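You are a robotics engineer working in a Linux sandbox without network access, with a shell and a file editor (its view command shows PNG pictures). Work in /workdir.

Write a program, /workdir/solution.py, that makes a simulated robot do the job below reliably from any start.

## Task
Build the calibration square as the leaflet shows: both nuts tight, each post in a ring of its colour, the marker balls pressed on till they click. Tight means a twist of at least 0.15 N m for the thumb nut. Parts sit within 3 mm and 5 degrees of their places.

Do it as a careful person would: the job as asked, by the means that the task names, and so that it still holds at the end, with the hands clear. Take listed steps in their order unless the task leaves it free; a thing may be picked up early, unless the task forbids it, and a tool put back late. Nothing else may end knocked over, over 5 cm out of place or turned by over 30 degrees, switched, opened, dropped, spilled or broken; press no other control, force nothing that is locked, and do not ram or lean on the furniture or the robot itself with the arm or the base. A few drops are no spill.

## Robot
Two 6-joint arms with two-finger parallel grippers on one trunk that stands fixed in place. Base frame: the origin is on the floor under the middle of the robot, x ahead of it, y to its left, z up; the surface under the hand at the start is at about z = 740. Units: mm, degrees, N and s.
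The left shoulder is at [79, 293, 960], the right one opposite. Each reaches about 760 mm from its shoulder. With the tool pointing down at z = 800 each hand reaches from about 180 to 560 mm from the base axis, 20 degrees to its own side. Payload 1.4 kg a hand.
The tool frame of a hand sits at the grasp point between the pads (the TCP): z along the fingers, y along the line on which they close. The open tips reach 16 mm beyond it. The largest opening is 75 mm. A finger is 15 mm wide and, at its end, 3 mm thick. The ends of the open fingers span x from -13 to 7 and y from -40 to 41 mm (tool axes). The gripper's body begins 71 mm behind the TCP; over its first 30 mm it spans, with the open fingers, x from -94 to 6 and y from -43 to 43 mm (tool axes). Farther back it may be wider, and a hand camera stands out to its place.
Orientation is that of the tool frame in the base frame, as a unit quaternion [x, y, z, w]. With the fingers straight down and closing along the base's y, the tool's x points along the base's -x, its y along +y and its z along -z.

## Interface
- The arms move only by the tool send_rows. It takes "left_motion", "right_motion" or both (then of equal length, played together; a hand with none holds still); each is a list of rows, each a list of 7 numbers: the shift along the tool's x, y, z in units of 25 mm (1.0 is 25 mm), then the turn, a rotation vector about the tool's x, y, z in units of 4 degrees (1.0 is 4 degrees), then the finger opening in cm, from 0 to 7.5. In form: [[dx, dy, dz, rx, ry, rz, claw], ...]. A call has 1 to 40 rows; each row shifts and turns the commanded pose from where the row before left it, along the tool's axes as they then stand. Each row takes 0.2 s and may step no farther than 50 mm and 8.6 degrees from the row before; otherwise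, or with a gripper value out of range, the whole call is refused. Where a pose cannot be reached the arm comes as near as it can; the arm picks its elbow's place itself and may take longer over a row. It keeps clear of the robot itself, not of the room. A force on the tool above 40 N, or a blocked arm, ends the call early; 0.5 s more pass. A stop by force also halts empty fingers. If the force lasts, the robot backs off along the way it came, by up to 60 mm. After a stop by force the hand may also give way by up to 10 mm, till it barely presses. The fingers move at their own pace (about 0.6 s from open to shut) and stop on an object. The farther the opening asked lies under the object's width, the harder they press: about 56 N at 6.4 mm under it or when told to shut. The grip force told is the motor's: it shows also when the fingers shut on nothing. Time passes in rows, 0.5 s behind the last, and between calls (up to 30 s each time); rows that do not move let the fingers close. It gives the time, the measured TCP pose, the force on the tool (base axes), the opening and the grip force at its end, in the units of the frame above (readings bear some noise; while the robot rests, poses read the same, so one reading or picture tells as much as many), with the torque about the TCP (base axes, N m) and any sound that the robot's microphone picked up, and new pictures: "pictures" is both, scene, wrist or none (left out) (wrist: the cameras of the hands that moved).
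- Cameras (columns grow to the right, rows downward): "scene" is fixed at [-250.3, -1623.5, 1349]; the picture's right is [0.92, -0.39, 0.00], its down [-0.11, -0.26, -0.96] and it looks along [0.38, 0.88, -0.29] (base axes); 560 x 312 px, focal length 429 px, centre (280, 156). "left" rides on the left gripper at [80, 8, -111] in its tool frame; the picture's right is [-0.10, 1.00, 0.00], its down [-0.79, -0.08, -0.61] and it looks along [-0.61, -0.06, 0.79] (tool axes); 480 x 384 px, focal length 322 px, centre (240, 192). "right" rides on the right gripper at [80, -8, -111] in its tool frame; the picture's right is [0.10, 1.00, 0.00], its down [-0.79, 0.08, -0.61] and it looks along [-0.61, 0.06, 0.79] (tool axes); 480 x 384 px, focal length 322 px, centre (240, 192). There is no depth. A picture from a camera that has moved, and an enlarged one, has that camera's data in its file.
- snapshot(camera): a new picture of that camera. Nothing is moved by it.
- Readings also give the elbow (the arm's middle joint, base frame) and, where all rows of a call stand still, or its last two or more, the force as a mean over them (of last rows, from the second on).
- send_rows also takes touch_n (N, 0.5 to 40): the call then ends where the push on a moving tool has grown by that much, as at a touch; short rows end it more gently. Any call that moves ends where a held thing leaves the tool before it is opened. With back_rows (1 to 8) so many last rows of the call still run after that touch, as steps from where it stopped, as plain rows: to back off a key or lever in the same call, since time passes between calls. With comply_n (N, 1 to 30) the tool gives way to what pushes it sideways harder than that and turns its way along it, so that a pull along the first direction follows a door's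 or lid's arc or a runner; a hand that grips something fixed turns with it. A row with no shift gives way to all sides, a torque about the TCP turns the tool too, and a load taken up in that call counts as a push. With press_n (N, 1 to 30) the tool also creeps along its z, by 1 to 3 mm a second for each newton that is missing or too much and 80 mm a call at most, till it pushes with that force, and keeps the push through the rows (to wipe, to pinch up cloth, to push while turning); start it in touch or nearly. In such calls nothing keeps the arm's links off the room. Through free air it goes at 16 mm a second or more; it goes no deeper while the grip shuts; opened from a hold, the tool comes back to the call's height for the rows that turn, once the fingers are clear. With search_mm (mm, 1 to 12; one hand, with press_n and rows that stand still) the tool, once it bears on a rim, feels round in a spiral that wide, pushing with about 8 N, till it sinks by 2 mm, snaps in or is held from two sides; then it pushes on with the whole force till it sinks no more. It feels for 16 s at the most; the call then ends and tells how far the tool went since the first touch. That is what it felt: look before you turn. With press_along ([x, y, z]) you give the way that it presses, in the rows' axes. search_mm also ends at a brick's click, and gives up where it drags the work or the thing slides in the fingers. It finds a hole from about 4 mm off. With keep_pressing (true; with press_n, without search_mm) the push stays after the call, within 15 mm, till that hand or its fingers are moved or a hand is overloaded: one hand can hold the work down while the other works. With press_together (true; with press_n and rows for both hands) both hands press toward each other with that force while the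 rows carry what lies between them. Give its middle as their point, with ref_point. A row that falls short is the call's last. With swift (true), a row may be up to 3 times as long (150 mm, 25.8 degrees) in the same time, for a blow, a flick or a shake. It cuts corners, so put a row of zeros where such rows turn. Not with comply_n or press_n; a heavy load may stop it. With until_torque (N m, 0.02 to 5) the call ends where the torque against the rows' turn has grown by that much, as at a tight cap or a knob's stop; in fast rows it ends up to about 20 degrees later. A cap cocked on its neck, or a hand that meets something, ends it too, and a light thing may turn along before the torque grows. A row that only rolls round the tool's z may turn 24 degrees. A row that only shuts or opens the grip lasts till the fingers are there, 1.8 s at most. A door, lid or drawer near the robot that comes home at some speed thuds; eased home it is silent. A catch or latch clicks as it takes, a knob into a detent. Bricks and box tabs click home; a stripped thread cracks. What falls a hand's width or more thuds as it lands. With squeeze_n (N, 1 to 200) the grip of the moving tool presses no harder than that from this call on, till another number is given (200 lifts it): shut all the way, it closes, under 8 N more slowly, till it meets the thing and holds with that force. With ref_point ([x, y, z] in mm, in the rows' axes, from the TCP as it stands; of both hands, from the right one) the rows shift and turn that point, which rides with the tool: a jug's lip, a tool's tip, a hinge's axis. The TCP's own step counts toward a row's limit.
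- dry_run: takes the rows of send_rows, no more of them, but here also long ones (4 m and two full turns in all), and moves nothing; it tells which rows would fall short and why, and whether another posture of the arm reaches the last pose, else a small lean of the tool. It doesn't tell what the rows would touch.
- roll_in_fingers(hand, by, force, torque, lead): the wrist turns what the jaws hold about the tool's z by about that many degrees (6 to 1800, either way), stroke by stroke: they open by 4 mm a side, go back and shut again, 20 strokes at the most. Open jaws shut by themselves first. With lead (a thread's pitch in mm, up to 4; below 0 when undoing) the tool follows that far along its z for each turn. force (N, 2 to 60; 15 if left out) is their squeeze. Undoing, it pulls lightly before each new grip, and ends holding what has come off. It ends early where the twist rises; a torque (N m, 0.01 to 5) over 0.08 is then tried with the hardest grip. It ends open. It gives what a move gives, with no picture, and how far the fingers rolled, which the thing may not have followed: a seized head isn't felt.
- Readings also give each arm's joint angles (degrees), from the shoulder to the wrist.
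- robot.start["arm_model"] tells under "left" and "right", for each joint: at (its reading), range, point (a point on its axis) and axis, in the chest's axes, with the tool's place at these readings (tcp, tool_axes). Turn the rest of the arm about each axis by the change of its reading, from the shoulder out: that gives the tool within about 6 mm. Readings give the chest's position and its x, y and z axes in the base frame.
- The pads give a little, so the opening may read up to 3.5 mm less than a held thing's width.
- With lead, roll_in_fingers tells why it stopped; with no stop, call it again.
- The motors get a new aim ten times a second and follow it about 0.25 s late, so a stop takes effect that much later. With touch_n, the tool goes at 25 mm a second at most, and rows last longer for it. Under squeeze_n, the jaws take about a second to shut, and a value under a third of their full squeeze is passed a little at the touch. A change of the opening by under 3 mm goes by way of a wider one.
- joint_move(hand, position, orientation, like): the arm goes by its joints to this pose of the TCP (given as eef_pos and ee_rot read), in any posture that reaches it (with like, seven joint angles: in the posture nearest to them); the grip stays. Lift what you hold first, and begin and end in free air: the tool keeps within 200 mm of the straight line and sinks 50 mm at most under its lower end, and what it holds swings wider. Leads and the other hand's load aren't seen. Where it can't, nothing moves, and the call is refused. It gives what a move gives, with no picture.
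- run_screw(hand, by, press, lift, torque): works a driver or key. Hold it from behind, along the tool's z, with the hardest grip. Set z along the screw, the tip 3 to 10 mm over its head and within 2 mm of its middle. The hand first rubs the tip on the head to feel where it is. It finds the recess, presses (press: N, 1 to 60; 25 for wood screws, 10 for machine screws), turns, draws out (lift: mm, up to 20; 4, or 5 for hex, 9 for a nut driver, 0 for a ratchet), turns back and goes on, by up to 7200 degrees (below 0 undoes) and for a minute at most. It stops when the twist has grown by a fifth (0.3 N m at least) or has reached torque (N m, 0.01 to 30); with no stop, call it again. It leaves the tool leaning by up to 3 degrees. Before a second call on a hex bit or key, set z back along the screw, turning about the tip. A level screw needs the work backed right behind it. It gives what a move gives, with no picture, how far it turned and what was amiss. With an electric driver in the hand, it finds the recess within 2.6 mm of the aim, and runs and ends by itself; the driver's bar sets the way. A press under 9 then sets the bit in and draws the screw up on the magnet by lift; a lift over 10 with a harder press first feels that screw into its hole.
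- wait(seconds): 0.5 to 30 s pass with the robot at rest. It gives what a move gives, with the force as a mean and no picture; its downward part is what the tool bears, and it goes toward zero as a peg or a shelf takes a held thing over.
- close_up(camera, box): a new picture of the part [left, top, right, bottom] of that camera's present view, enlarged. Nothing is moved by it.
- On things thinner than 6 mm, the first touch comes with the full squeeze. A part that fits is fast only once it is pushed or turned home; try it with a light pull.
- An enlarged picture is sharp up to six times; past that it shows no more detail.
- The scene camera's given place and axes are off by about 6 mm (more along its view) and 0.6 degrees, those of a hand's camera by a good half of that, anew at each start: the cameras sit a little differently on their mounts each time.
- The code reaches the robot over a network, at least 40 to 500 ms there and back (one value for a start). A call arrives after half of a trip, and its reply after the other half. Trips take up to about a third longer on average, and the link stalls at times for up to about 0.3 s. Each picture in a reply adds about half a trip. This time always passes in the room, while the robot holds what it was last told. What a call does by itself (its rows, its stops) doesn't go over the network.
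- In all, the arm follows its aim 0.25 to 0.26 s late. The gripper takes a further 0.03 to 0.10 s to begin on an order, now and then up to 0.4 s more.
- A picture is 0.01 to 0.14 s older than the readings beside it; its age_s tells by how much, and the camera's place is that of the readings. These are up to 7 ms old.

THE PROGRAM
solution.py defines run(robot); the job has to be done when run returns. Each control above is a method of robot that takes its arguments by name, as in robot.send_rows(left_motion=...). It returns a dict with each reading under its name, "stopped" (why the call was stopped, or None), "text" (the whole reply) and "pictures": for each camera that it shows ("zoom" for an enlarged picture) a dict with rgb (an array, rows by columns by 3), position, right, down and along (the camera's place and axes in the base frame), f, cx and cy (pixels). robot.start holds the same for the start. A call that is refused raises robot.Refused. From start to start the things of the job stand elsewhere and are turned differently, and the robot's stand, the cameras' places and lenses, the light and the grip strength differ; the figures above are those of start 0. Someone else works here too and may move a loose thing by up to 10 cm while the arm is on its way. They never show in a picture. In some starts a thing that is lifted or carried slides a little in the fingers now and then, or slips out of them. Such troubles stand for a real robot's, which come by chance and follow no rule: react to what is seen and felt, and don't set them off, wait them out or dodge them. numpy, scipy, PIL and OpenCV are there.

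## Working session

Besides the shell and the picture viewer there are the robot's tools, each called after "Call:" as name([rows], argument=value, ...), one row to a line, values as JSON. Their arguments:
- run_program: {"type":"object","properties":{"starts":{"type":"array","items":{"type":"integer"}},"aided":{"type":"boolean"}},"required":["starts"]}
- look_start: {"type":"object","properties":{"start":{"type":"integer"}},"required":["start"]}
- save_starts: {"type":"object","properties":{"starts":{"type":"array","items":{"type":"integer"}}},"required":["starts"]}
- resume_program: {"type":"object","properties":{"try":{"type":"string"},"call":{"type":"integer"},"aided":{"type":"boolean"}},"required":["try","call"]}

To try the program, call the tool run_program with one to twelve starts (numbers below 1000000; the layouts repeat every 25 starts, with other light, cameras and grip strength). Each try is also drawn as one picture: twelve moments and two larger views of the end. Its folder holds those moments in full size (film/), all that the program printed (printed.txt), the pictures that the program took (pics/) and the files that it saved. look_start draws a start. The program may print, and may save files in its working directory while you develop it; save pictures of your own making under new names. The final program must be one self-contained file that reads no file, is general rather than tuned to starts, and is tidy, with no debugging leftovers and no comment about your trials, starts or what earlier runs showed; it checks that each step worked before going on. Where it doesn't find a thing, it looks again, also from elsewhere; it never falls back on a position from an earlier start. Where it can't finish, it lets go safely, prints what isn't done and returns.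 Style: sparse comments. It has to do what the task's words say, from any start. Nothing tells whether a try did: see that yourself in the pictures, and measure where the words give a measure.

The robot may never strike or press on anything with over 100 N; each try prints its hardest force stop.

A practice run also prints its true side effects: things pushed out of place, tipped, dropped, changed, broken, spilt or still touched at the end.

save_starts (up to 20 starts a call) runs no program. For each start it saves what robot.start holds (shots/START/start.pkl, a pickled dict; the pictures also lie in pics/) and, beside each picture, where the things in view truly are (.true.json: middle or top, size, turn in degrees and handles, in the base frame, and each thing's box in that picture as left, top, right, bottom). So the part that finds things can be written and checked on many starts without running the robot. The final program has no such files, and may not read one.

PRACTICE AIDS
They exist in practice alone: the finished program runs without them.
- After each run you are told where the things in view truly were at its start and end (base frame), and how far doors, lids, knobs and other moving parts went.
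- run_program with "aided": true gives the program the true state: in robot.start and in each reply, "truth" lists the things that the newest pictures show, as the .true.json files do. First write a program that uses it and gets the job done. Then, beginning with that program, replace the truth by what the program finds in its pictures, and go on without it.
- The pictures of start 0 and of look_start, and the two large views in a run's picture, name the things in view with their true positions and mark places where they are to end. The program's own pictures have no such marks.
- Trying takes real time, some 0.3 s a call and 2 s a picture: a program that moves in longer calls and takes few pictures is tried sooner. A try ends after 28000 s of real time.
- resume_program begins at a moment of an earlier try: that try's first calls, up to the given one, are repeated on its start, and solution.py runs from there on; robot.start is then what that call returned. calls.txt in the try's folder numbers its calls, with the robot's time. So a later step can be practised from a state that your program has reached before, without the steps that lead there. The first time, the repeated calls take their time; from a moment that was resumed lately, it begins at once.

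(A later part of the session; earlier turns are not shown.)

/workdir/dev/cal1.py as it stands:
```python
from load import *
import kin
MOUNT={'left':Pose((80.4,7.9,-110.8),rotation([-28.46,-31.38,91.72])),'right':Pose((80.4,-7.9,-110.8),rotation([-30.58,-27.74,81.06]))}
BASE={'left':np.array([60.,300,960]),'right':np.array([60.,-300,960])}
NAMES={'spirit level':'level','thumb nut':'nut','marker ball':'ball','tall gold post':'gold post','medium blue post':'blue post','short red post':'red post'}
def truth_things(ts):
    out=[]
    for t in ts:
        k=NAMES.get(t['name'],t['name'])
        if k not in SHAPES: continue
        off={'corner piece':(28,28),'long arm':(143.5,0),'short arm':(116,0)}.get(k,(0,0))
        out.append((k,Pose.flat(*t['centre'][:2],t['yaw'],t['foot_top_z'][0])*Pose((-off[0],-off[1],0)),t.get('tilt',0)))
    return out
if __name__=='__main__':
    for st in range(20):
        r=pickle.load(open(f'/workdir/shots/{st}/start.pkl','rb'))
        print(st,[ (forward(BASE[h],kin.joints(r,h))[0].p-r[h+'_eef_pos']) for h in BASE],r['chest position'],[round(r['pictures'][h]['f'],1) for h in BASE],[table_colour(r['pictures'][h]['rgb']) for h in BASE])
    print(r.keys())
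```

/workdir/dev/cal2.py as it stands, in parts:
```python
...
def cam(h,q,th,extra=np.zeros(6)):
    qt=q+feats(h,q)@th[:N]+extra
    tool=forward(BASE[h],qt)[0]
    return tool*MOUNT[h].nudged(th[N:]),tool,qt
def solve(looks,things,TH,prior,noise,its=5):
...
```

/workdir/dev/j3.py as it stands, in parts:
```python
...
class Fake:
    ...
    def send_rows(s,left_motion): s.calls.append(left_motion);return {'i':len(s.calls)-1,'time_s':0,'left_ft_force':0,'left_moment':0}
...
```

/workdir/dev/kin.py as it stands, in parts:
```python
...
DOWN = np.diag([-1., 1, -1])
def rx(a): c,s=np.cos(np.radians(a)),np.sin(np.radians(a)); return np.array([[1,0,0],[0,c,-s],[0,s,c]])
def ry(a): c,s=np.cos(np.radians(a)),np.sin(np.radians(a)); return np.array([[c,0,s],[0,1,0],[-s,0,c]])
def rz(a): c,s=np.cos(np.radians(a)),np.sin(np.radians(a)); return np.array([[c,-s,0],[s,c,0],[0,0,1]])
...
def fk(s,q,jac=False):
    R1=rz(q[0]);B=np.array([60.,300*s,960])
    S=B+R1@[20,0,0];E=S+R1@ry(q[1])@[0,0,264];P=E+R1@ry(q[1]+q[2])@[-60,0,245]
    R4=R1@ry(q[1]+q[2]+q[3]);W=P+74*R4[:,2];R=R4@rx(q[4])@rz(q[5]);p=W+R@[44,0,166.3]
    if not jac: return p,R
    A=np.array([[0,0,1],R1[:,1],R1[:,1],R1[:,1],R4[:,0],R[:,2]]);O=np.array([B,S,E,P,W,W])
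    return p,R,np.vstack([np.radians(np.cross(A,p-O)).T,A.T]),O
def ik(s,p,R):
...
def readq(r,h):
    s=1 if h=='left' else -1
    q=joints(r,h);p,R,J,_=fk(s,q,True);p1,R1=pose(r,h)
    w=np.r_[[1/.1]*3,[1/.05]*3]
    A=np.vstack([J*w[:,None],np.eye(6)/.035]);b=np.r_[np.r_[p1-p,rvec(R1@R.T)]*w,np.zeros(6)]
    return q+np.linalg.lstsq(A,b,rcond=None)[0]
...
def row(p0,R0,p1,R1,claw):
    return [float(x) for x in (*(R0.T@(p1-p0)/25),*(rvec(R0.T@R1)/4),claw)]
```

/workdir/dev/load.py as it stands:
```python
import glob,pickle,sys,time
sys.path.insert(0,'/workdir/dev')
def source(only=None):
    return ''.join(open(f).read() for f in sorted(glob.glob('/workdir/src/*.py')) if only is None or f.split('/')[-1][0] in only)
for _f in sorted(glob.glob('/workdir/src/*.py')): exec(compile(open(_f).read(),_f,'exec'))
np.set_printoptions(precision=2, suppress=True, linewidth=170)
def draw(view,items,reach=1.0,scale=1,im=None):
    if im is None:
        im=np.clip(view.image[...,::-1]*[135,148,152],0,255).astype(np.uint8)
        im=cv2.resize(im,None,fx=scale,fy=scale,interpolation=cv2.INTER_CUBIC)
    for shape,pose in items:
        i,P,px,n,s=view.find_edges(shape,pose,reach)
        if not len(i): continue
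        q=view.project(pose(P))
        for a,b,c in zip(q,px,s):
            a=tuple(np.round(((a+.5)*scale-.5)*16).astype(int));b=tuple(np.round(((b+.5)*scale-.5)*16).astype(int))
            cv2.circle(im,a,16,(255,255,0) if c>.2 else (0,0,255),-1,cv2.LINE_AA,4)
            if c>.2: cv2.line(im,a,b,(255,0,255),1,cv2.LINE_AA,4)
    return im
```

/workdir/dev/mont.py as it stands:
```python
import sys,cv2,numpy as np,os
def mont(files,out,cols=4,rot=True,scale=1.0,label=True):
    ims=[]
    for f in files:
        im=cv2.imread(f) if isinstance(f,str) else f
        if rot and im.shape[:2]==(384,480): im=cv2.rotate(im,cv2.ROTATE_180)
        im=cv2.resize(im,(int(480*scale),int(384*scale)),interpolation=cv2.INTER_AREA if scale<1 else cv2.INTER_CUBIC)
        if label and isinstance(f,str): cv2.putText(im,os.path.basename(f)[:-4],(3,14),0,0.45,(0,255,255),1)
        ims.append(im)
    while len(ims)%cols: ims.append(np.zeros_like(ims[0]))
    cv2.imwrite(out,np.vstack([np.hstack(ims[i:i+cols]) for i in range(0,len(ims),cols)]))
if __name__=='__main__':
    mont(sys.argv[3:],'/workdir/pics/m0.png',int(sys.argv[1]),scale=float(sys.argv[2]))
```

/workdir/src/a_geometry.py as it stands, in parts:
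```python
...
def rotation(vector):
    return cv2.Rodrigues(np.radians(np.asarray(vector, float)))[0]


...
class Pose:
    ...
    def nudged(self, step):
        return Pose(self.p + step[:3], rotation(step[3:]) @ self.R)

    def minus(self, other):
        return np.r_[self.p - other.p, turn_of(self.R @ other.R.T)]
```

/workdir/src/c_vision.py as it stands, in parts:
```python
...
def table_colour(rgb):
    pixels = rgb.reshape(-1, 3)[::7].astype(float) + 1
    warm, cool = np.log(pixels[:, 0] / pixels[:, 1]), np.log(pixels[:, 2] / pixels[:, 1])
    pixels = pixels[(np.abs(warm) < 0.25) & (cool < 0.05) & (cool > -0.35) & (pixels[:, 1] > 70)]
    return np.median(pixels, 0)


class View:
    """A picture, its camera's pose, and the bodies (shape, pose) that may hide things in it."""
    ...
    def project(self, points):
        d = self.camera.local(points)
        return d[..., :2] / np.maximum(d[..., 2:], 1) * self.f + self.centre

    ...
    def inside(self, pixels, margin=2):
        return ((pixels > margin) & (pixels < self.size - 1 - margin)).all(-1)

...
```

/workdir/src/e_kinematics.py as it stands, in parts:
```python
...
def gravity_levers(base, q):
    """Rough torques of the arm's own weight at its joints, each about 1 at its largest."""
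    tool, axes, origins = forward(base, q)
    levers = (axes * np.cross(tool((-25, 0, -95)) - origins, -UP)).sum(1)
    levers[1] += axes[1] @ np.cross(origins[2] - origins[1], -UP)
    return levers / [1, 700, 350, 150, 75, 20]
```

```bash
cd /workdir/dev && cat > cal3.py <<'EOF'
from cal2 import *
import copy
D=pickle.load(open('/tmp/cal2.pkl','rb'))
for looks,things,TH in D.values():
    for L in looks: L['s']=[(a,Pose(*Z),I) for a,Z,I in L['s']]
    for t in things:
        for k in('P','at','at0'): t[k]=Pose(*t[k])
z=[1e-3]*6;O=[1,1.5,1.5,3,3,3];M=[2]*3+[.3]*3
for name,prior in (('off',O+z+z+z+M),('sag',O+[1]*6+z+z+M),('sign',O+z+[.5]*6+z+M),('scale',O+z+z+[1]*6+M),('all',O+[1]*6+[.5]*6+[1]*6+M)):
    for st in D:
        looks,things,TH=copy.deepcopy(D[st])
        sd,chi,H=solve(looks,things,TH,np.array(prior),np.ones(6)*.3,5)
        for h in BASE:
            E=np.array([L['e'] for L in looks if L['h']==h and len(L['s'])>=4])
            T=np.array([cam(h,L['q'],TH[h],L['e'])[1].minus(cam(h,L['q'],TH[h])[1]) for L in looks if L['h']==h and len(L['s'])>=4])
            print(name,st,h[0],len(E),E.std(0),T.std(0),TH[h][np.array(prior)>.01][6:])
EOF
export OMP_NUM_THREADS=1; python cal3.py
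```

```text
off 0 l 17 [0.19 0.24 0.14 0.13 0.17 0.09] [1.16 1.06 0.99 0.2  0.17 0.15] [ 1.14 -2.54  0.2   0.12 -0.03  0.17]
off 0 r 22 [0.31 0.24 0.25 0.24 0.25 0.32] [0.74 1.04 1.69 0.25 0.17 0.14] [ 1.11  4.02 -3.07  0.   -0.11 -0.18]
off 3 l 18 [0.43 0.21 0.44 0.36 0.28 0.27] [1.4  3.21 2.16 0.35 0.31 0.21] [-3.24 -0.05 -6.13  0.23  0.35 -0.04]
off 3 r 19 [0.21 0.31 0.17 0.18 0.34 0.16] [0.87 1.06 1.53 0.33 0.17 0.15] [-3.83  0.94 -1.1  -0.14 -0.46 -0.03]
off 8 l 17 [0.42 0.7  0.4  0.54 0.39 0.41] [1.24 2.84 4.27 0.48 0.3  0.16] [ 7.06  0.57 -6.35 -0.81 -0.17 -0.01]
off 8 r 20 [0.46 0.33 0.46 0.37 0.21 0.43] [0.79 2.   2.58 0.18 0.26 0.11] [ 3.45 -1.17 -8.63  0.19 -0.01  0.06]
sag 0 l 17 [0.18 0.22 0.14 0.1  0.17 0.09] [1.14 0.99 0.99 0.18 0.14 0.16] [ 0.    0.43 -0.09  0.89  0.11 -0.26  1.14 -2.58  0.52  0.12  0.    0.18]
sag 0 r 22 [0.32 0.17 0.23 0.19 0.25 0.3 ] [0.78 1.05 0.89 0.22 0.1  0.18] [ 0.    0.78 -0.29  1.34 -0.35  0.99  1.11  4.   -1.68 -0.03 -0.13 -0.18]
sag 3 l 18 [0.44 0.21 0.43 0.35 0.28 0.23] [1.31 3.24 2.03 0.36 0.29 0.26] [ 0.   -0.33 -0.16  0.37 -0.01 -1.27 -3.23 -0.02 -6.36  0.23  0.36 -0.04]
sag 3 r 19 [0.21 0.24 0.14 0.18 0.35 0.16] [1.01 0.9  0.86 0.29 0.17 0.16] [ 0.    1.09  0.    0.77  0.06  0.27 -3.92  0.98  0.47 -0.16 -0.42 -0.03]
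sag 8 l 17 [0.44 0.5  0.34 0.46 0.37 0.36] [1.11 3.07 2.56 0.24 0.36 0.17] [ 0.    2.52 -0.22  1.99 -0.2   1.63  6.91  0.13 -3.96 -0.84 -0.15  0.01]
sag 8 r 20 [0.5  0.25 0.42 0.36 0.22 0.4 ] [0.88 2.06 1.31 0.14 0.18 0.23] [ 0.    1.29 -0.27  1.44  0.18  1.7   3.36 -1.29 -6.27  0.16  0.06  0.07]
sign 0 l 17 [0.18 0.24 0.14 0.1  0.17 0.09] [1.16 1.02 1.   0.19 0.14 0.17] [ 0.    0.08 -0.01  0.22  0.04 -0.06  1.25 -2.53  0.24  0.13  0.    0.17]
sign 0 r 22 [0.32 0.23 0.25 0.2  0.25 0.3 ] [0.96 1.16 1.63 0.26 0.19 0.2 ] [ 0.    0.32  0.17  0.29 -0.12  0.23  1.2   3.99 -2.34 -0.04 -0.17 -0.18]
sign 3 l 18 [0.44 0.22 0.44 0.35 0.28 0.22] [1.3  3.25 2.19 0.36 0.27 0.3 ] [ 0.    0.17 -0.18  0.21  0.03 -0.32 -3.18 -0.05 -6.32  0.22  0.39 -0.04]
sign 3 r 19 [0.21 0.3  0.17 0.17 0.34 0.16] [1.   0.99 1.46 0.32 0.18 0.16] [ 0.    0.47  0.13  0.19 -0.06  0.06 -3.83  0.97 -0.75 -0.16 -0.48 -0.03]
sign 8 l 17 [0.44 0.7  0.39 0.5  0.38 0.33] [1.21 2.86 4.25 0.43 0.34 0.23] [ 0.   -0.11  0.2   0.39 -0.16  0.45  7.15  0.67 -5.22 -0.79 -0.25 -0.02]
sign 8 r 20 [0.49 0.32 0.47 0.37 0.21 0.39] [1.19 2.18 2.56 0.18 0.32 0.28] [ 0.    0.42  0.34  0.31 -0.06  0.38  3.61 -1.27 -7.52  0.15 -0.05  0.07]
scale 0 l 17 [0.13 0.22 0.11 0.15 0.16 0.09] [0.78 0.86 0.96 0.2  0.17 0.13] [-0.44  0.58  0.46  0.14 -0.2   0.07  1.07 -2.73  1.22  0.17 -0.05  0.18]
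scale 0 r 22 [0.21 0.18 0.12 0.24 0.28 0.35] [1.43 0.83 0.7  0.22 0.2  0.37] [ 0.75  0.36 -0.81 -1.44  0.47 -0.13  1.11  3.86 -1.47  0.06 -0.02 -0.18]
scale 3 l 18 [0.21 0.24 0.36 0.41 0.22 0.37] [1.54 1.49 2.   0.36 0.38 0.43] [-1.74  0.37  1.03  0.89 -0.31  0.33 -3.51 -0.52 -5.24  0.28  0.25 -0.02]
scale 3 r 19 [0.17 0.24 0.14 0.18 0.36 0.18] [1.3  1.13 0.87 0.3  0.19 0.24] [ 0.41  0.8  -0.1  -0.52  0.68 -0.07 -3.88  0.92  0.88 -0.09 -0.38 -0.03]
scale 8 l 17 [0.27 0.52 0.32 0.5  0.36 0.48] [1.81 1.77 2.68 0.31 0.27 0.44] [ 1.39  1.85  0.   -1.4  -0.86 -0.07  7.38  0.11 -2.55 -0.71 -0.12  0.01]
scale 8 r 20 [0.25 0.29 0.28 0.42 0.24 0.53] [2.27 0.91 0.98 0.17 0.33 0.47] [ 1.4   0.49 -1.52 -2.81  0.45 -0.09  3.39 -1.31 -5.05  0.32  0.14  0.07]
all 0 l 17 [0.13 0.22 0.1  0.09 0.16 0.09] [0.73 0.69 0.99 0.18 0.13 0.12] [ 0.    0.45 -0.13  0.37 -0.   -0.1   0.    0.03 -0.03  0.28  0.06 -0.03 -0.43  0.36  0.58  0.63  0.01  0.04  1.37 -2.73  1.13  0.15  0.01  0.18]
all 0 r 22 [0.22 0.18 0.12 0.22 0.28 0.33] [1.46 0.85 0.68 0.22 0.21 0.37] [ 0.    0.16 -0.26  0.41  0.27  0.12  0.    0.05  0.2   0.13 -0.11  0.21  0.77  0.27 -0.77 -1.15  0.3  -0.1   1.2   3.88 -1.06  0.02 -0.06 -0.18]
all 3 l 18 [0.19 0.26 0.36 0.37 0.22 0.32] [1.4  1.41 2.06 0.35 0.28 0.35] [ 0.    0.43 -0.33 -0.71  0.12 -0.14  0.    0.15 -0.21  0.63  0.16 -0.35 -1.77  0.23  1.28  1.62  0.2   0.21 -2.95 -0.37 -5.59  0.2   0.42 -0.02]
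all 3 r 19 [0.17 0.24 0.15 0.17 0.36 0.17] [1.36 1.06 0.84 0.29 0.2  0.24] [ 0.    0.44 -0.03  0.22  0.61  0.11  0.    0.14  0.11  0.15 -0.02  0.06  0.44  0.51 -0.08 -0.24  1.   -0.06 -3.75  0.97  0.94 -0.09 -0.29 -0.03]
all 8 l 17 [0.29 0.5  0.31 0.44 0.29 0.38] [1.75 1.78 2.59 0.19 0.29 0.42] [ 0.    0.99 -0.3   1.02 -0.24  0.12  0.   -0.26  0.17  0.09 -0.5   0.6   1.6   1.37  0.21 -1.14 -2.03 -0.03  7.02 -0.18 -1.2  -0.61 -0.45  0.02]
all 8 r 20 [0.28 0.28 0.26 0.42 0.24 0.48] [2.28 0.9  0.91 0.18 0.34 0.48] [ 0.    0.11 -0.57 -0.03  0.57  0.25  0.    0.01  0.41  0.08 -0.13  0.4   1.45  0.48 -1.47 -2.79  0.43 -0.03  3.47 -1.33 -4.14  0.31  0.11  0.07]
```

```bash
cd /workdir && python - <<'EOF'
head=open('dev/kin.py').read()
open('solution.py','w').write(head+'''
def run(robot):
    h,s='left',1
    r=robot.start;log=[]
    C=[readq(r,h)]
    def send(qs,tag,**kw):
        rows=[];a=fk(s,C[0])
        for q in qs:
            b=fk(s,q);rows.append(row(*a,*b,7.5));a=b
        r=robot.send_rows(left_motion=rows,**kw);C[0]=np.array(qs[-1],float)
        log.append((h,(tag,C[0]),r))
    def seg(a,b,n): return [a+(b-a)*(i+1)/n for i in range(n)]
    def lin(q1,tag='lin'):
        send(seg(C[0],q1,int(np.abs(q1-C[0]).max()/2.5)+1)+[q1]*2,tag,pictures='wrist')
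    log.append(('start',None,robot.start))
    q0=ik(s,np.array([380.,130,900]),rz(-25)@ry(12)@DOWN)
    print(q0)
    lin(q0)
    for j,(lo,hi) in enumerate(((-30,30),(-20,10),(-20,10),(-20,25),(-30,30),(-90,90))):
        up=[hi/3,hi*2/3,hi];dn=[lo/3,lo*2/3,lo]
        for d in up+up[1::-1]+[0]+dn+dn[1::-1]+[0]:
            lin(q0+np.eye(6)[j]*d,j)
    pickle.dump(log,open('log.pkl','wb'))
''')
EOF
```

```text
(no output)
```

Call:
run_program(starts=[3,8], aided=true)

```text
start 3: the program ran to its end; ended at 150 s after 73 calls; force stops 0; side effects: none; picture: runs/012_start3/film.png
truly, at the start (base frame, mm): corner piece middle [308.0, 61.0, 756.0], turned -170.0 degrees; long arm middle [436.0, 38.0, 750.0], turned -108.0 degrees; short arm middle [339.0, 224.0, 750.0], turned 4.0 degrees; spirit level middle [329.0, 278.0, 749.0], turned -14.0 degrees; spirit level middle [356.0, 363.0, 749.0], turned -163.0 degrees; tall gold post middle [526.0, -263.0, 786.0], turned -89.0 degrees; short red post middle [222.0, -136.0, 759.0], turned -112.0 degrees; medium blue post middle [482.0, -309.0, 775.0], turned -89.0 degrees; short red post middle [635.0, -344.0, 759.0], turned 61.0 degrees; medium blue post middle [525.0, -218.0, 775.0], turned -89.0 degrees; tall gold post middle [527.0, -308.0, 786.0], turned -89.0 degrees; thumb nut middle [220.0, 346.0, 747.0], turned -167.0 degrees; thumb nut middle [533.0, 159.0, 747.0], turned 14.0 degrees; marker ball middle [545.0, -104.0, 754.0], turned -56.0 degrees; marker ball middle [600.0, -253.0, 754.0], turned 138.0 degrees; marker ball middle [496.0, -143.0, 754.0], turned 41.0 degrees
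truly, at the end (base frame, mm): corner piece middle [308.0, 61.0, 756.0], turned -170.0 degrees; long arm middle [436.0, 38.0, 750.0], turned -108.0 degrees; short arm middle [339.0, 224.0, 750.0], turned 4.0 degrees; spirit level middle [329.0, 278.0, 749.0], turned -14.0 degrees; spirit level middle [356.0, 363.0, 749.0], turned -163.0 degrees; tall gold post middle [526.0, -263.0, 786.0], turned -89.0 degrees; short red post middle [222.0, -136.0, 759.0], turned -112.0 degrees; medium blue post middle [482.0, -309.0, 775.0], turned -89.0 degrees; short red post middle [635.0, -344.0, 759.0], turned 61.0 degrees; medium blue post middle [525.0, -218.0, 775.0], turned -89.0 degrees; tall gold post middle [527.0, -308.0, 786.0], turned -89.0 degrees; thumb nut middle [220.0, 346.0, 747.0], turned -167.0 degrees; thumb nut middle [533.0, 159.0, 747.0], turned 14.0 degrees; marker ball middle [545.0, -104.0, 754.0], turned -56.0 degrees; marker ball middle [600.0, -253.0, 754.0], turned 138.0 degrees; marker ball middle [496.0, -143.0, 754.0], turned 41.0 degrees
[-27.45  44.21  64.85  82.92   0.51  -2.4 ]

start 8: the program ran to its end; ended at 146 s after 73 calls; force stops 0; side effects: none; picture: runs/012_start8/film.png
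truly, at the start (base frame, mm): corner piece middle [563.0, 105.0, 756.0], turned -135.0 degrees; long arm middle [540.0, -100.0, 750.0], turned -90.0 degrees; short arm middle [306.0, 189.0, 750.0], turned -100.0 degrees; spirit level middle [402.0, -37.0, 749.0], turned 125.0 degrees; spirit level middle [396.0, 340.0, 749.0], turned 149.0 degrees; tall gold post middle [591.0, -340.0, 786.0], turned -92.0 degrees; short red post middle [419.0, -231.0, 759.0], turned 147.0 degrees; medium blue post middle [545.0, -384.0, 775.0], turned -92.0 degrees; short red post middle [444.0, 104.0, 759.0], turned 90.0 degrees; medium blue post middle [593.0, -295.0, 775.0], turned -92.0 degrees; tall gold post middle [590.0, -385.0, 786.0], turned -92.0 degrees; thumb nut middle [471.0, -188.0, 747.0], turned 25.0 degrees; thumb nut middle [374.0, 116.0, 747.0], turned -17.0 degrees; marker ball middle [276.0, -334.0, 754.0], turned -27.0 degrees; marker ball middle [352.0, -242.0, 754.0], turned 164.0 degrees; marker ball middle [400.0, -173.0, 754.0], turned -83.0 degrees
truly, at the end (base frame, mm): corner piece middle [563.0, 105.0, 756.0], turned -135.0 degrees; long arm middle [540.0, -100.0, 750.0], turned -90.0 degrees; short arm middle [306.0, 189.0, 750.0], turned -100.0 degrees; spirit level middle [402.0, -37.0, 749.0], turned 125.0 degrees; spirit level middle [396.0, 340.0, 749.0], turned 149.0 degrees; tall gold post middle [591.0, -340.0, 786.0], turned -92.0 degrees; short red post middle [419.0, -231.0, 759.0], turned 147.0 degrees; medium blue post middle [545.0, -384.0, 775.0], turned -92.0 degrees; short red post middle [444.0, 104.0, 759.0], turned 90.0 degrees; medium blue post middle [593.0, -295.0, 775.0], turned -92.0 degrees; tall gold post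 middle [590.0, -385.0, 786.0], turned -92.0 degrees; thumb nut middle [471.0, -188.0, 747.0], turned 25.0 degrees; thumb nut middle [374.0, 116.0, 747.0], turned -17.0 degrees; marker ball middle [276.0, -334.0, 754.0], turned -27.0 degrees; marker ball middle [352.0, -242.0, 754.0], turned 164.0 degrees; marker ball middle [400.0, -173.0, 754.0], turned -83.0 degrees
[-27.45  44.21  64.85  82.92   0.51  -2.4 ]
```

```bash
cd /workdir/dev && cat > cal4.py <<'EOF'
from cal2 import *
D=pickle.load(open('/tmp/cal2.pkl','rb'))
for looks,things,TH in D.values():
    for L in looks: L['s']=[(a,Pose(*Z),I) for a,Z,I in L['s']]
    for t in things:
        for k in('P','at','at0'): t[k]=Pose(*t[k])
out={}
for st in (3,8):
    old,things,TH=D[st]
    log=pickle.load(open(f'/workdir/runs/012_start{st}/log.pkl','rb'))[1:]
    looks=[dict(h=h,q=kin.readq(r,h),pic=r['pictures'][h],e=np.zeros(6),s=[],tag=t[0],aim=t[1]) for h,t,r in log]
    w=np.median([table_colour(L['pic']['rgb']) for L in looks],0)
    prior=np.r_[[1,1,1,2,2,3],[1e-3]*(N-6),[2]*3,[.3]*3]
    for reach,noise in((12,.4),(5,.6),(2.5,1)):
        for L in looks:
            C=cam(L['h'],L['q'],TH[L['h']],L['e'])[0];v=View(L['pic'],C,w);L['s']=[]
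            for ti,t in enumerate(things):
                sh=SHAPES[t['kind']];P=t['at']*Pose(-sh.middle)
                if not v.inside(v.project(t['at'].p),5): continue
                F=Fit([v],sh,P,[reach*2]*3+[3,3,4],reach)
                if F.support>.55 and F.count>25:
                    B=np.kron(np.eye(2),C.R);L['s'].append((ti,C.inverse*F.pose*Pose(sh.middle),B.T@F.information@B))
        sd,chi,H=solve(looks+old,things,TH,prior,np.ones(6)*noise,8)
    print(st,TH['left'][:6],TH['left'][N:])
    for L in looks:
        if L['tag']=='lin': print('base',L['e']);continue
        j=L['tag'];d=L['q'][j]-looks[0]['q'][j]
        print(j,'%4d'%round(d),'%2d'%len(L['s']),L['e']-looks[0]['e'])
    for L in looks:
        del L['pic'];L['s']=[(a,(Z.p,Z.R),I) for a,Z,I in L['s']]
    out[st]=looks
pickle.dump(out,open('/tmp/cal4.pkl','wb'))
EOF
export OMP_NUM_THREADS=1; time python cal4.py > /tmp/o.txt; paste <(head -75 /tmp/o.txt | cut -c1-56) <(tail -75 /tmp/o.txt| cut -c1-56)
```

```text
3 [ 0.48  1.92 -2.24  3.27 -1.47 -3.05] [-5.29 -0.32 -6.	5    0  5 [-0.08 -0.07  0.71 -0.16  0.22  0.05]
base [ 0.17  0.05 -0.6   0.29 -0.18 -0.08]	8 [-1.   -2.52  3.04 -4.16 -0.48 -0.73] [ 8.41  0.42 -3.
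0    9  4 [-0.49 -0.19  0.32 -0.33  0.18 -0.21]	base [ 0.12  0.11 -0.03 -0.17  0.06 -0.13]
0   20  3 [-0.7  -0.05 -0.06 -0.09  0.42 -0.29]	0   10  5 [ 0.36 -0.62  1.29 -0.99  0.41  0.73]
0   30  2 [-0.87 -0.22  0.34 -0.5   0.73 -0.27]	0   20  3 [ 0.42  0.15  0.16 -0.1   0.05  0.65]
0   20  3 [-0.47  0.02 -0.14 -0.07  0.39 -0.45]	0   29  1 [0.65 0.21 0.01 0.24 0.09 1.16]
0   10  5 [-0.32 -0.08  0.04 -0.12  0.15 -0.3 ]	0   20  3 [ 0.54  0.05  0.23 -0.1   0.    0.48]
0    0  5 [ 0.02 -0.02  0.13 -0.06  0.05 -0.03]	0   10  4 [ 0.78  0.07  0.33 -0.35  0.61  0.93]
0  -10  2 [ 0.4  -0.05  0.28  0.05  0.07  0.39]	0    0  3 [ 0.1   0.09 -0.03 -0.05  0.17  0.17]
0  -20  3 [ 0.4  -0.72  1.78 -0.95 -0.39  0.17]	0  -10  4 [-0.32  0.12  0.16 -0.54  0.07 -0.31]
0  -30  1 [ 0.61 -0.68  0.74  0.47 -0.05  0.46]	0  -20  7 [-0.51  1.24 -1.46  0.25  0.15 -0.57]
0  -20  3 [ 0.08 -0.67  1.64 -0.86 -0.45  0.24]	0  -30  3 [-0.63  1.75 -1.6  -0.4   0.02 -0.37]
0  -10  2 [ 0.03 -0.06  0.23  0.07 -0.08  0.36]	0  -20  7 [-0.95  1.17 -1.25  0.11 -0.02 -0.76]
0   -1  3 [-0.29  0.11 -0.07  0.09 -0.04  0.04]	0  -10  4 [-0.58  0.22 -0.01 -0.41  0.   -0.38]
1    2  3 [-0.22 -0.1  -0.13  0.18  0.05  0.09]	0    0  3 [-0.26  0.09 -0.02 -0.02 -0.   -0.05]
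1    6  2 [-0.01 -0.45  0.32 -0.15  0.21  0.27]	1    3  3 [-0.23  0.07  0.04 -0.03  0.06 -0.07]
1    9  2 [-0.04 -0.38  0.15  0.01  0.14  0.3 ]	1    6  3 [ 0.1   0.14  0.19 -0.29  0.4   0.27]
1    8  2 [-0.06 -0.32  0.26 -0.12  0.19  0.27]	1   10  3 [-0.02  0.56  0.02 -0.33  0.28  0.16]
1    4  3 [-0.14  0.22 -0.34  0.33  0.09  0.13]	1    7  4 [ 0.08  0.47  0.07 -0.38  0.42  0.34]
1    1  3 [-0.16  0.08 -0.04  0.1  -0.03  0.01]	1    4  3 [ 0.04  0.13  0.12 -0.18  0.32  0.24]
1   -5  4 [-0.11  0.01  0.45 -0.28  0.08  0.02]	1    1  3 [-0.25 -0.07 -0.01  0.03 -0.1  -0.22]
1  -12  4 [-0.15 -0.05  0.79 -0.42  0.12  0.03]	1   -5 10 [-0.43 -0.46  0.34 -0.1  -0.31 -0.22]
1  -19  7 [-0.17 -0.26  1.39 -0.66  0.2  -0.01]	1  -12  8 [-0.29  0.02 -0.65  0.74 -0.23 -0.11]
1  -14  4 [-0.25 -0.06  0.75 -0.37  0.17  0.05]	1  -19  8 [-0.36  0.17 -1.27  1.24 -0.3  -0.11]
1   -7  5 [-0.24 -0.14  0.6  -0.45  0.09 -0.02]	1  -14  9 [-0.37 -0.   -0.77  0.81 -0.23 -0.1 ]
1    0  5 [-0.13  0.04 -0.08  0.07  0.06  0.03]	1   -7  9 [-0.52 -0.59  0.33  0.12 -0.42 -0.27]
2    3  3 [ 0.11 -0.33  0.44 -0.22  0.28  0.39]	1    0  4 [-0.18 -0.2   0.47 -0.49  0.03  0.05]
2    7  3 [ 0.11 -0.36  0.43 -0.18  0.22  0.33]	2    4  4 [-0.19 -0.24  0.67 -0.77  0.03 -0.01]
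2   10  1 [-0.11 -0.38  0.43 -0.16 -0.07  0.08]	2    7  5 [-0.04  0.1   0.27 -0.65  0.35  0.2 ]
2    7  3 [ 0.08 -0.22  0.23 -0.05  0.12  0.22]	2   10  4 [ 0.09  0.3   0.02 -0.53  0.48  0.29]
2    3  3 [ 0.13 -0.32  0.41 -0.19  0.25  0.32]	2    7  6 [-0.02 -0.03  0.44 -0.73  0.27  0.12]
2    0  5 [-0.28  0.06 -0.04  0.07  0.06  0.03]	2    5  4 [-0.01  0.17  0.1  -0.39  0.28  0.22]
2   -6  3 [-0.23 -0.03  0.3  -0.24  0.09  0.  ]	2    1  3 [-0.2  -0.01  0.04 -0.04 -0.   -0.06]
2  -13  5 [-0.28  0.17  0.19 -0.01  0.17 -0.02]	2   -6  7 [-0.3  -0.62  1.07 -0.51 -0.18 -0.08]
2  -20  6 [-0.26  0.14  0.34 -0.07  0.18 -0.  ]	2  -12  5 [-0.21 -0.38  0.67 -0.03 -0.11  0.14]
2  -13  5 [-0.28  0.13  0.23 -0.03  0.09 -0.04]	2  -19  6 [-0.1  -0.38  0.59  0.14 -0.13  0.32]
2   -7  2 [-0.21  0.08  0.27 -0.25  0.1   0.05]	2  -12  5 [-0.07 -0.39  0.65 -0.03 -0.18  0.14]
2   -1  3 [-0.15  0.07  0.    0.02  0.01 -0.02]	2   -6  8 [-0.19 -0.5   0.82 -0.36 -0.12  0.05]
3    3  3 [ 0.26 -0.12  0.3  -0.33  0.17  0.35]	2    0  3 [-0.15  0.05 -0.03  0.02  0.04 -0.03]
3    3  4 [ 0.04 -0.12  0.25 -0.24  0.22  0.33]	3    4  4 [-0.03  0.19  0.11 -0.45  0.23  0.11]
3    3  4 [ 0.15 -0.2   0.35 -0.23  0.23  0.41]	3    5  3 [-0.14  0.19 -0.1  -0.19  0.09 -0.13]
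3   -3  3 [-0.22 -0.02  0.27 -0.13  0.01  0.01]	3    5  4 [-0.03  0.19  0.27 -0.62  0.28  0.16]
3  -12  3 [-0.17 -0.09  0.59 -0.28  0.1   0.06]	3   -3  3 [-0.21 -0.06 -0.02  0.1  -0.13 -0.16]
3  -20  5 [-0.15  0.05  0.59 -0.11  0.23  0.11]	3  -11  6 [-0.11 -0.18  0.13  0.45 -0.07  0.18]
3  -26  4 [-0.14  0.15  0.51 -0.07  0.36  0.19]	3  -19  5 [-0.07 -0.67  1.11 -0.36 -0.04  0.32]
3  -33  5 [-0.29  0.09  0.75 -0.25  0.22 -0.02]	3  -26  5 [ 0.   -0.36  0.36  0.37 -0.17  0.45]
3  -39  4 [-0.27  0.17  0.7  -0.25  0.22  0.03]	3  -33  5 [-0.09 -0.41  0.27  0.61 -0.32  0.51]
3  -33  5 [-0.19  0.12  0.78 -0.28  0.28  0.05]	3  -40  3 [ 0.01 -0.33 -0.17  1.29 -0.24  0.61]
3  -27  5 [-0.09  0.09  0.7  -0.24  0.32  0.14]	3  -34  4 [-0.01 -0.27  0.02  0.79 -0.21  0.56]
3  -20  5 [-0.12  0.04  0.57 -0.12  0.29  0.1 ]	3  -27  6 [-0.09 -0.32  0.24  0.48 -0.26  0.42]
4   10  3 [-0.14  0.08  0.48  0.08  0.01  0.07]	3  -20  4 [ 0.05 -0.07  0.11  0.34  0.05  0.43]
4   20  4 [-0.38 -0.04  0.51  0.17 -0.19 -0.18]	4   10  7 [-0.02 -0.23  0.35  0.06 -0.38  0.46]
4   30  6 [-0.33 -0.01  0.47  0.26 -0.17 -0.04]	4   20  5 [ 0.06 -0.19  0.55 -0.25 -0.34  0.6 ]
4   21  4 [-0.2  -0.04  0.55  0.15 -0.05 -0.09]	4   30 10 [-0.   -0.41  0.99 -0.72 -0.48  0.56]
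4   11  5 [-0.26  0.06  0.46  0.08  0.12 -0.03]	4   20  5 [ 0.05 -0.12  0.4  -0.13 -0.27  0.62]
4    1  5 [-0.16  0.01  0.57 -0.09  0.26  0.08]	4   10  7 [-0.02 -0.41  0.71 -0.17 -0.29  0.45]
4   -9  2 [-0.1   0.04  0.51 -0.1   0.54  0.27]	4    0  5 [-0.03 -0.4   0.59  0.01 -0.02  0.35]
4  -19  2 [ 0.06 -0.11  0.64 -0.36  0.79  0.53]	4   -9  3 [-0.2  -0.42  0.53  0.19 -0.09  0.16]
4  -29  1 [-0.26 -0.13  0.62 -0.22  0.23  0.07]	4  -20  2 [-0.23 -0.5   0.73  0.21 -0.2  -0.17]
4  -20  2 [ 0.02 -0.1   0.67 -0.41  0.67  0.5 ]	4  -30  2 [-0.17 -0.5   0.53  0.65  0.12 -0.25]
4  -10  2 [-0.    0.04  0.57 -0.18  0.35  0.22]	4  -20  2 [-0.26 -0.59  0.82  0.12 -0.11 -0.15]
4    0  5 [-0.07  0.02  0.57 -0.11  0.12  0.15]	4  -10  2 [ 0.   -0.45  0.6   0.15 -0.11  0.13]
5   30  3 [ 0.08  0.06  0.47 -0.08  0.41  0.38]	4    0  5 [-0.   -0.31  0.4   0.2  -0.16  0.38]
5   59  5 [ 0.38  0.46 -0.26  0.3   0.57  0.58]	5   30  5 [-0.46  0.02 -0.23  0.68 -0.59 -0.11]
5   90  1 [ 0.39  0.09  0.37 -0.5   0.77  0.68]	5   60  7 [-0.69 -0.34  0.55 -0.05 -0.75 -0.27]
5   61  6 [ 0.26  0.38 -0.17  0.19  0.55  0.54]	5   90  5 [-0.8  -0.69  1.36 -0.54 -0.89 -0.45]
5   31  3 [ 0.05  0.07  0.52 -0.13  0.48  0.42]	5   61  7 [-0.77 -0.44  0.72 -0.12 -0.78 -0.23]
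5    1  5 [-0.21  0.05  0.55 -0.1   0.25  0.14]	5   31  5 [-0.53 -0.06 -0.15  0.59 -0.6  -0.06]
5  -29  2 [-0.52  0.07  0.49 -0.07 -0.04 -0.24]	5    1  4 [ 0.03 -0.41  0.73 -0.12  0.08  0.46]
5  -59  2 [-0.5   0.15  0.11  0.15  0.31 -0.17]	5  -30  3 [ 0.14 -0.69  1.04 -0.23 -0.09  0.45]
5  -90  3 [-0.76  1.24 -1.61  1.16 -0.1  -0.45]	5  -60  4 [ 0.14 -1.13  1.87 -0.73 -0.13  0.4 ]
5  -60  2 [-0.45  0.16  0.11  0.16  0.24 -0.3 ]	5  -90  2 [-0.09 -0.54  1.08 -0.13 -0.61 -0.1 ]
5  -30  2 [-0.46  0.02  0.54 -0.09 -0.02 -0.3 ]	5  -60  4 [ 0.13 -1.24  2.01 -0.83 -0.22  0.34]
5    0  5 [-0.08 -0.07  0.71 -0.16  0.22  0.05]	5  -30  3 [ 0.19 -0.68  1.04 -0.2  -0.14  0.34]
8 [-1.   -2.52  3.04 -4.16 -0.48 -0.73] [ 8.41  0.42 -3.	5    0  4 [ 0.18  0.03 -0.03  0.42  0.09  0.43]
real	0m44.209s
user	0m43.917s
sys	0m0.172s
```

```bash
cd /workdir/dev && cat > cal5.py <<'EOF'
from cal1 import *
import copy
D=pickle.load(open('/tmp/cal2.pkl','rb'));E=pickle.load(open('/tmp/cal4.pkl','rb'))
GROUPS={'off':[1,2,2,3,3,3],'sag':[1e-3,1.5,1.5,1.5,1,1],'dir':[.3]*6,'slope':[1]*6,'curve':[1]*6,'basep':[8]*3,'baser':[1,1],'len':[3]*6,'mp':[3]*3,'mr':[.4]*3,'f':[.01],'sgn':[.3]*6}
IDX={};n=0
for k,v in GROUPS.items(): IDX[k]=np.arange(n,n+len(v));n+=len(v)
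Q0=np.array([-25,35,70,75,0,0.])
def cam(L,th):
    h,q=L['h'],L['q'];g=lambda k:th[IDX[k]];u=(q-Q0)/[40,30,30,30,40,90];lv=gravity_levers(BASE[h],q)
    q=q+g('off')+g('sag')*lv+g('dir')*L['dir']+g('slope')*u+g('curve')*u*u+g('sgn')*np.tanh(lv*10)
    l=g('len');R1=rotation([*g('baser'),0])@rz(q[0]);p=BASE[h]+g('basep')+R1@[20+l[0],l[1],0]+R1@ry(q[1])@[0,0,264+l[2]]+R1@ry(q[1]+q[2])@[-60,0,245+l[3]]
    R4=R1@ry(q[1]+q[2]+q[3]);p=p+R4@[l[5],0,74+l[4]];R=R4@rx(q[4])@rz(q[5])
    return Pose(p+R@TOOL,R)*MOUNT[h].nudged(np.r_[g('mp'),g('mr')])
def fit(looks,things,use,noise=np.array([.3]*3+[.08]*3)):
    prior=np.concatenate([np.array(v,float)*(1 if k in use else 1e-4) for k,v in GROUPS.items()]);act=np.flatnonzero(prior>2e-3)
    th=np.zeros(n);nt=len(things);X=[t['at0'] for t in things]
    for it in range(5):
        size=len(act)+3*nt;H=np.zeros((size,size));g=np.zeros(size);cost=0;es=[]
        H[range(len(act)),range(len(act))]+=1/prior[act]**2;g[:len(act)]-=th[act]/prior[act]**2
        for ti,t in enumerate(things):
            i=len(act)+3*ti+np.arange(3);H[i,i]+=1/.3**2;g[i]-=X[ti].minus(t['at0'])[[0,1,5]]/.3**2
        for L in looks:
            if not L['s']: continue
            C=cam(L,th);Jc=np.array([cam(L,th+np.eye(n)[a]*1e-3).minus(C)/1e-3 for a in act]).T
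            B=np.kron(np.eye(2),C.R);Hl=np.zeros((size+6,size+6));gl=np.zeros(size+6);c0=0
            for ti,Z,I in L['s']:
                M=C*Z;r=M.minus(X[ti]);sp=SHAPES[things[ti]['kind']].spin
                if sp==0: r[3:]=np.degrees(np.cross(X[ti].R[:,2],M.R[:,2]))
                A=np.eye(6);A[:3,3:]=np.radians(np.cross(np.eye(3),M.p-C.p)).T
                W=B@I@B.T;rr=r+A@L.get('n',np.zeros(6));W=W/(1+rr@W@rr/(15 if it>1 else 1e4))
                J=np.zeros((6,size+6));J[:,:len(act)]=A@Jc;J[:,len(act)+3*ti+np.arange(3)]=-np.eye(6)[:,[0,1,5]];J[:,-6:]=A
                Hl+=J.T@W@J;gl-=J.T@W@r;c0+=r@W@r
            K=np.linalg.inv(Hl[-6:,-6:]+np.diag(1/noise**2));L['n']=K@gl[-6:];es.append(L['n'])
            H+=Hl[:-6,:-6]-Hl[:-6,-6:]@K@Hl[-6:,:-6];g+=gl[:-6]-Hl[:-6,-6:]@K@gl[-6:];cost+=c0-gl[-6:]@K@gl[-6:]
        x=np.linalg.solve(H,g);th[act]+=x[:len(act)]
        X=[P.nudged(np.eye(6)[:,[0,1,5]]@x[len(act)+3*ti:][:3]) for ti,P in enumerate(X)]
    sd=np.zeros(n);sd[act]=np.sqrt(np.diag(np.linalg.inv(H)))[:len(act)]
    return cost,th,sd,np.array(es)
def data(st,h='left'):
    old,things,_=copy.deepcopy(D[st]);out=[]
    for t in things: t['at0']=Pose(*t['at0'])
    for seq in ([L for L in old if L['h']==h],copy.deepcopy(E.get(st,[])) if h=='left' else []):
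        b=np.zeros(6)
        for i,L in enumerate(seq):
            L['s']=[(a,Pose(*Z),I) for a,Z,I in L['s']]
            if i: b=np.clip(b+(L['q']-seq[i-1]['q'])/.2,-1,1)
            L['dir']=b
        out+=seq
    return out,things
if __name__=='__main__':
    base=['off','mp','mr','dir','sag']
    for st in (3,8):
        looks,things=data(st)
        for extra in ([],['slope'],['slope','curve'],['basep'],['basep','baser'],['len'],['basep','baser','slope','curve','len','sgn']):
            cost,th,sd,es=fit(looks,things,base+extra)
            print(st,extra,round(cost),es.std(0))
            if len(extra)>2 or extra in(['basep'],):
                for k in base+extra: print('   ',k,th[IDX[k]],sd[IDX[k]])
EOF
export OMP_NUM_THREADS=1; time python cal5.py
```

```text
3 [] 3308 [0.36 0.67 0.47 0.25 0.12 0.08]
3 ['slope'] 2669 [0.36 0.43 0.46 0.19 0.12 0.12]
3 ['slope', 'curve'] 2404 [0.31 0.41 0.41 0.17 0.11 0.11]
3 ['basep'] 1262 [0.23 0.22 0.33 0.12 0.09 0.06]
    off [-0.15 -0.74  0.23  3.23 -1.26 -3.68] [0.03 0.12 0.15 0.1  0.03 0.38]
    mp [-0.42 -0.1  -4.79] [0.14 0.83 0.36]
    mr [ 0.02 -0.04 -0.06] [0.03 0.03 0.38]
    dir [-0.14  0.02 -0.03 -0.04 -0.02 -0.01] [0.01 0.01 0.01 0.01 0.01 0.01]
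    sag [0.   0.81 0.18 1.18 0.61 0.02] [0.   0.07 0.16 0.09 0.09 0.09]
    basep [14.61 -0.46 -2.74] [0.26 0.25 0.61]
3 ['basep', 'baser'] 1145 [0.23 0.19 0.31 0.1  0.09 0.05]
3 ['len'] 2858 [0.27 0.71 0.38 0.25 0.1  0.08]
3 ['basep', 'baser', 'slope', 'curve', 'len', 'sgn'] 866 [0.16 0.15 0.25 0.06 0.07 0.04]
    off [-0.06  0.37  0.35  2.75 -0.97 -3.58] [0.04 0.67 0.55 0.16 0.04 0.38]
    mp [-0.63 -0.11 -4.03] [0.16 0.83 0.61]
    mr [-0.08  0.22 -0.06] [0.03 0.06 0.38]
    dir [-0.15 -0.02  0.   -0.02 -0.02 -0.01] [0.01 0.01 0.01 0.01 0.01 0.01]
    sag [ 0.    0.42  0.05  0.89  1.09 -0.21] [0.   0.78 0.66 0.33 0.37 0.22]
    basep [13.03  0.77 -0.44] [0.46 0.38 1.48]
    baser [-0.06 -0.77] [0.05 0.07]
    slope [-0.06  0.23 -0.15 -0.13  0.32 -0.02] [0.04 0.28 0.14 0.14 0.2  0.04]
    curve [-0.12  0.04  0.23 -0.47  0.02 -0.03] [0.05 0.06 0.02 0.07 0.11 0.04]
    len [ 3.46 -0.95 -1.55 -0.67 -1.51  1.32] [1.77 0.41 1.14 1.19 0.97 1.06]
    sgn [ 0.    0.03  0.01  0.15  0.07 -0.02] [0.3  0.3  0.3  0.04 0.05 0.05]
8 [] 2833 [0.36 0.53 0.26 0.11 0.12 0.11]
8 ['slope'] 2412 [0.31 0.41 0.3  0.09 0.1  0.09]
8 ['slope', 'curve'] 2416 [0.32 0.42 0.28 0.09 0.1  0.1 ]
8 ['basep'] 1490 [0.22 0.24 0.24 0.11 0.08 0.07]
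    off [-0.07 -0.55  0.79 -4.6  -0.46  0.31] [0.03 0.15 0.17 0.11 0.04 0.38]
    mp [ 4.    1.87 -7.62] [0.17 0.86 0.4 ]
    mr [-0.12  0.25 -0.06] [0.03 0.04 0.38]
    dir [-0.1   0.01 -0.01 -0.01 -0.03 -0.04] [0.01 0.01 0.01 0.01 0.01 0.01]
    sag [ 0.    0.53 -0.15  1.15  0.61 -0.1 ] [0.   0.09 0.19 0.12 0.1  0.1 ]
    basep [-15.87  -0.43   3.66] [0.32 0.3  0.72]
8 ['basep', 'baser'] 1154 [0.19 0.22 0.17 0.07 0.08 0.06]
8 ['len'] 2378 [0.26 0.49 0.24 0.11 0.1  0.1 ]
8 ['basep', 'baser', 'slope', 'curve', 'len', 'sgn'] 1212 [0.2  0.21 0.17 0.08 0.08 0.06]
    off [-0.01  0.09  0.35 -4.66 -0.14  0.32] [0.04 0.7  0.57 0.19 0.05 0.38]
    mp [ 4.26  1.97 -6.59] [0.2  0.87 0.63]
    mr [-0.1   0.29 -0.06] [0.04 0.07 0.38]
    dir [-0.09 -0.    0.01 -0.01 -0.04 -0.03] [0.01 0.01 0.01 0.01 0.01 0.01]
    sag [ 0.    1.23 -0.07  1.28  0.87  0.06] [0.   0.81 0.7  0.36 0.38 0.22]
    basep [-19.25   0.25   4.86] [0.63 0.56 1.72]
    baser [ 0.06 -1.07] [0.07 0.08]
    slope [-0.13 -0.26  0.04 -0.08  0.1   0.06] [0.05 0.29 0.14 0.15 0.21 0.04]
    curve [-0.   -0.    0.03 -0.33 -0.04 -0.06] [0.05 0.07 0.03 0.08 0.11 0.05]
    len [-0.86 -0.07 -0.3   1.56 -1.08 -0.94] [1.88 0.5  1.21 1.25 1.06 1.17]
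    sgn [ 0.    0.01  0.01 -0.06  0.   -0.05] [0.3  0.3  0.3  0.04 0.05 0.05]
real	0m45.402s
user	0m45.303s
sys	0m0.044s
```

```bash
cd /workdir
ls runs/006_start0/pics | head -50; tail -32 runs/006_start0/solution.py
```

```text
000_left.json
000_left.png
000_right.json
000_right.png
000_scene.json
000_scene.png
003_left.json
003_left.png
005_right.json
005_right.png
006_zoom.json
006_zoom.png
007_left.json
007_left.png
008_right.json
008_right.png
009_zoom.json
009_zoom.png
010_left.json
010_left.png
011_right.json
011_right.png
013_zoom.json
013_zoom.png
014_left.json
014_left.png
015_right.json
015_right.png
016_zoom.json
016_zoom.png
162_left.json
162_left.png
163_zoom.json
163_zoom.png
165_left.json
165_left.png
166_zoom.json
166_zoom.png
169_left.json
169_left.png
170_zoom.json
170_zoom.png
172_left.json
172_left.png
173_zoom.json
173_zoom.png
        C[h]=(p,R)
        log.append((tag or h,(p,R),r))
        if r['stopped'] or [k for k in r if 'reach' in k]: print(r['text'])
        return r
    def zoom(h,box):
        r=robot.close_up(camera=h,box=box);log.append(('zoom',box,r))
    go('right',(300,-250,950),DOWN)
    go('right',(380,-130,900),rz(80)@ry(-50)@DOWN)
    for yaw,claw in ((0,7.5),(-90,7.5),(-90,2),(-45,2)):
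        go('left',(380,90,860),rz(yaw)@DOWN,'wrist',claw)
        r=robot.snapshot(camera='right');log.append(('snap',None,r))
        zoom('right',[160,0,400,192])
    go('right',(300,-300,950),DOWN)
    p=np.array([400.,150,850]);R=rz(-20)@DOWN
    go('left',p,R)
    for ax in range(3):
        for sg,n in((1,10),(-1,20),(1,10)):
            for i in range(n):
                p=p+np.eye(3)[ax]*sg*1.0
                go('left',p,R,tag='step')
    for i in range(3):
        r=robot.wait(seconds=2);log.append(('wait',(p,R),r))
    for cl in (7.5,4,2,0):
        go('left',p,R,'none',cl);go('left',p,R,'wrist',cl);zoom('left',[140,100,340,260])
    p=np.array([420.,190,790]);go('left',p,R,claw=0)
    r=go('left',p-[0,0,60],R,claw=0,touch_n=5,tag='touch');print(r['text'])
    for i in range(2):
        r=robot.send_rows(left_motion=[[0,0,0,0,0,0,0]]*2);print(r['text']);log.append(('still',None,r))
    for i in range(8):
        r=robot.send_rows(left_motion=[[0,0,2/25,0,0,0,0]]);print(r['left_eef_pos'],r['left_ft_force'],r['stopped']);log.append(('push',None,r))
    r=robot.send_rows(left_motion=[[0,0,-1,0,0,0,0]]*2);print(r['text'])
    pickle.dump(log,open('log.pkl','wb'))
```

```bash
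cd /workdir && P=runs/006_start0/pics; python dev/mont.py 4 1.0 $P/162_left.png $P/163_zoom.png $P/165_left.png $P/166_zoom.png $P/169_left.png $P/170_zoom.png $P/172_left.png $P/173_zoom.png $P/006_zoom.png $P/009_zoom.png $P/013_zoom.png $P/016_zoom.png
```

```text
(no output)
```

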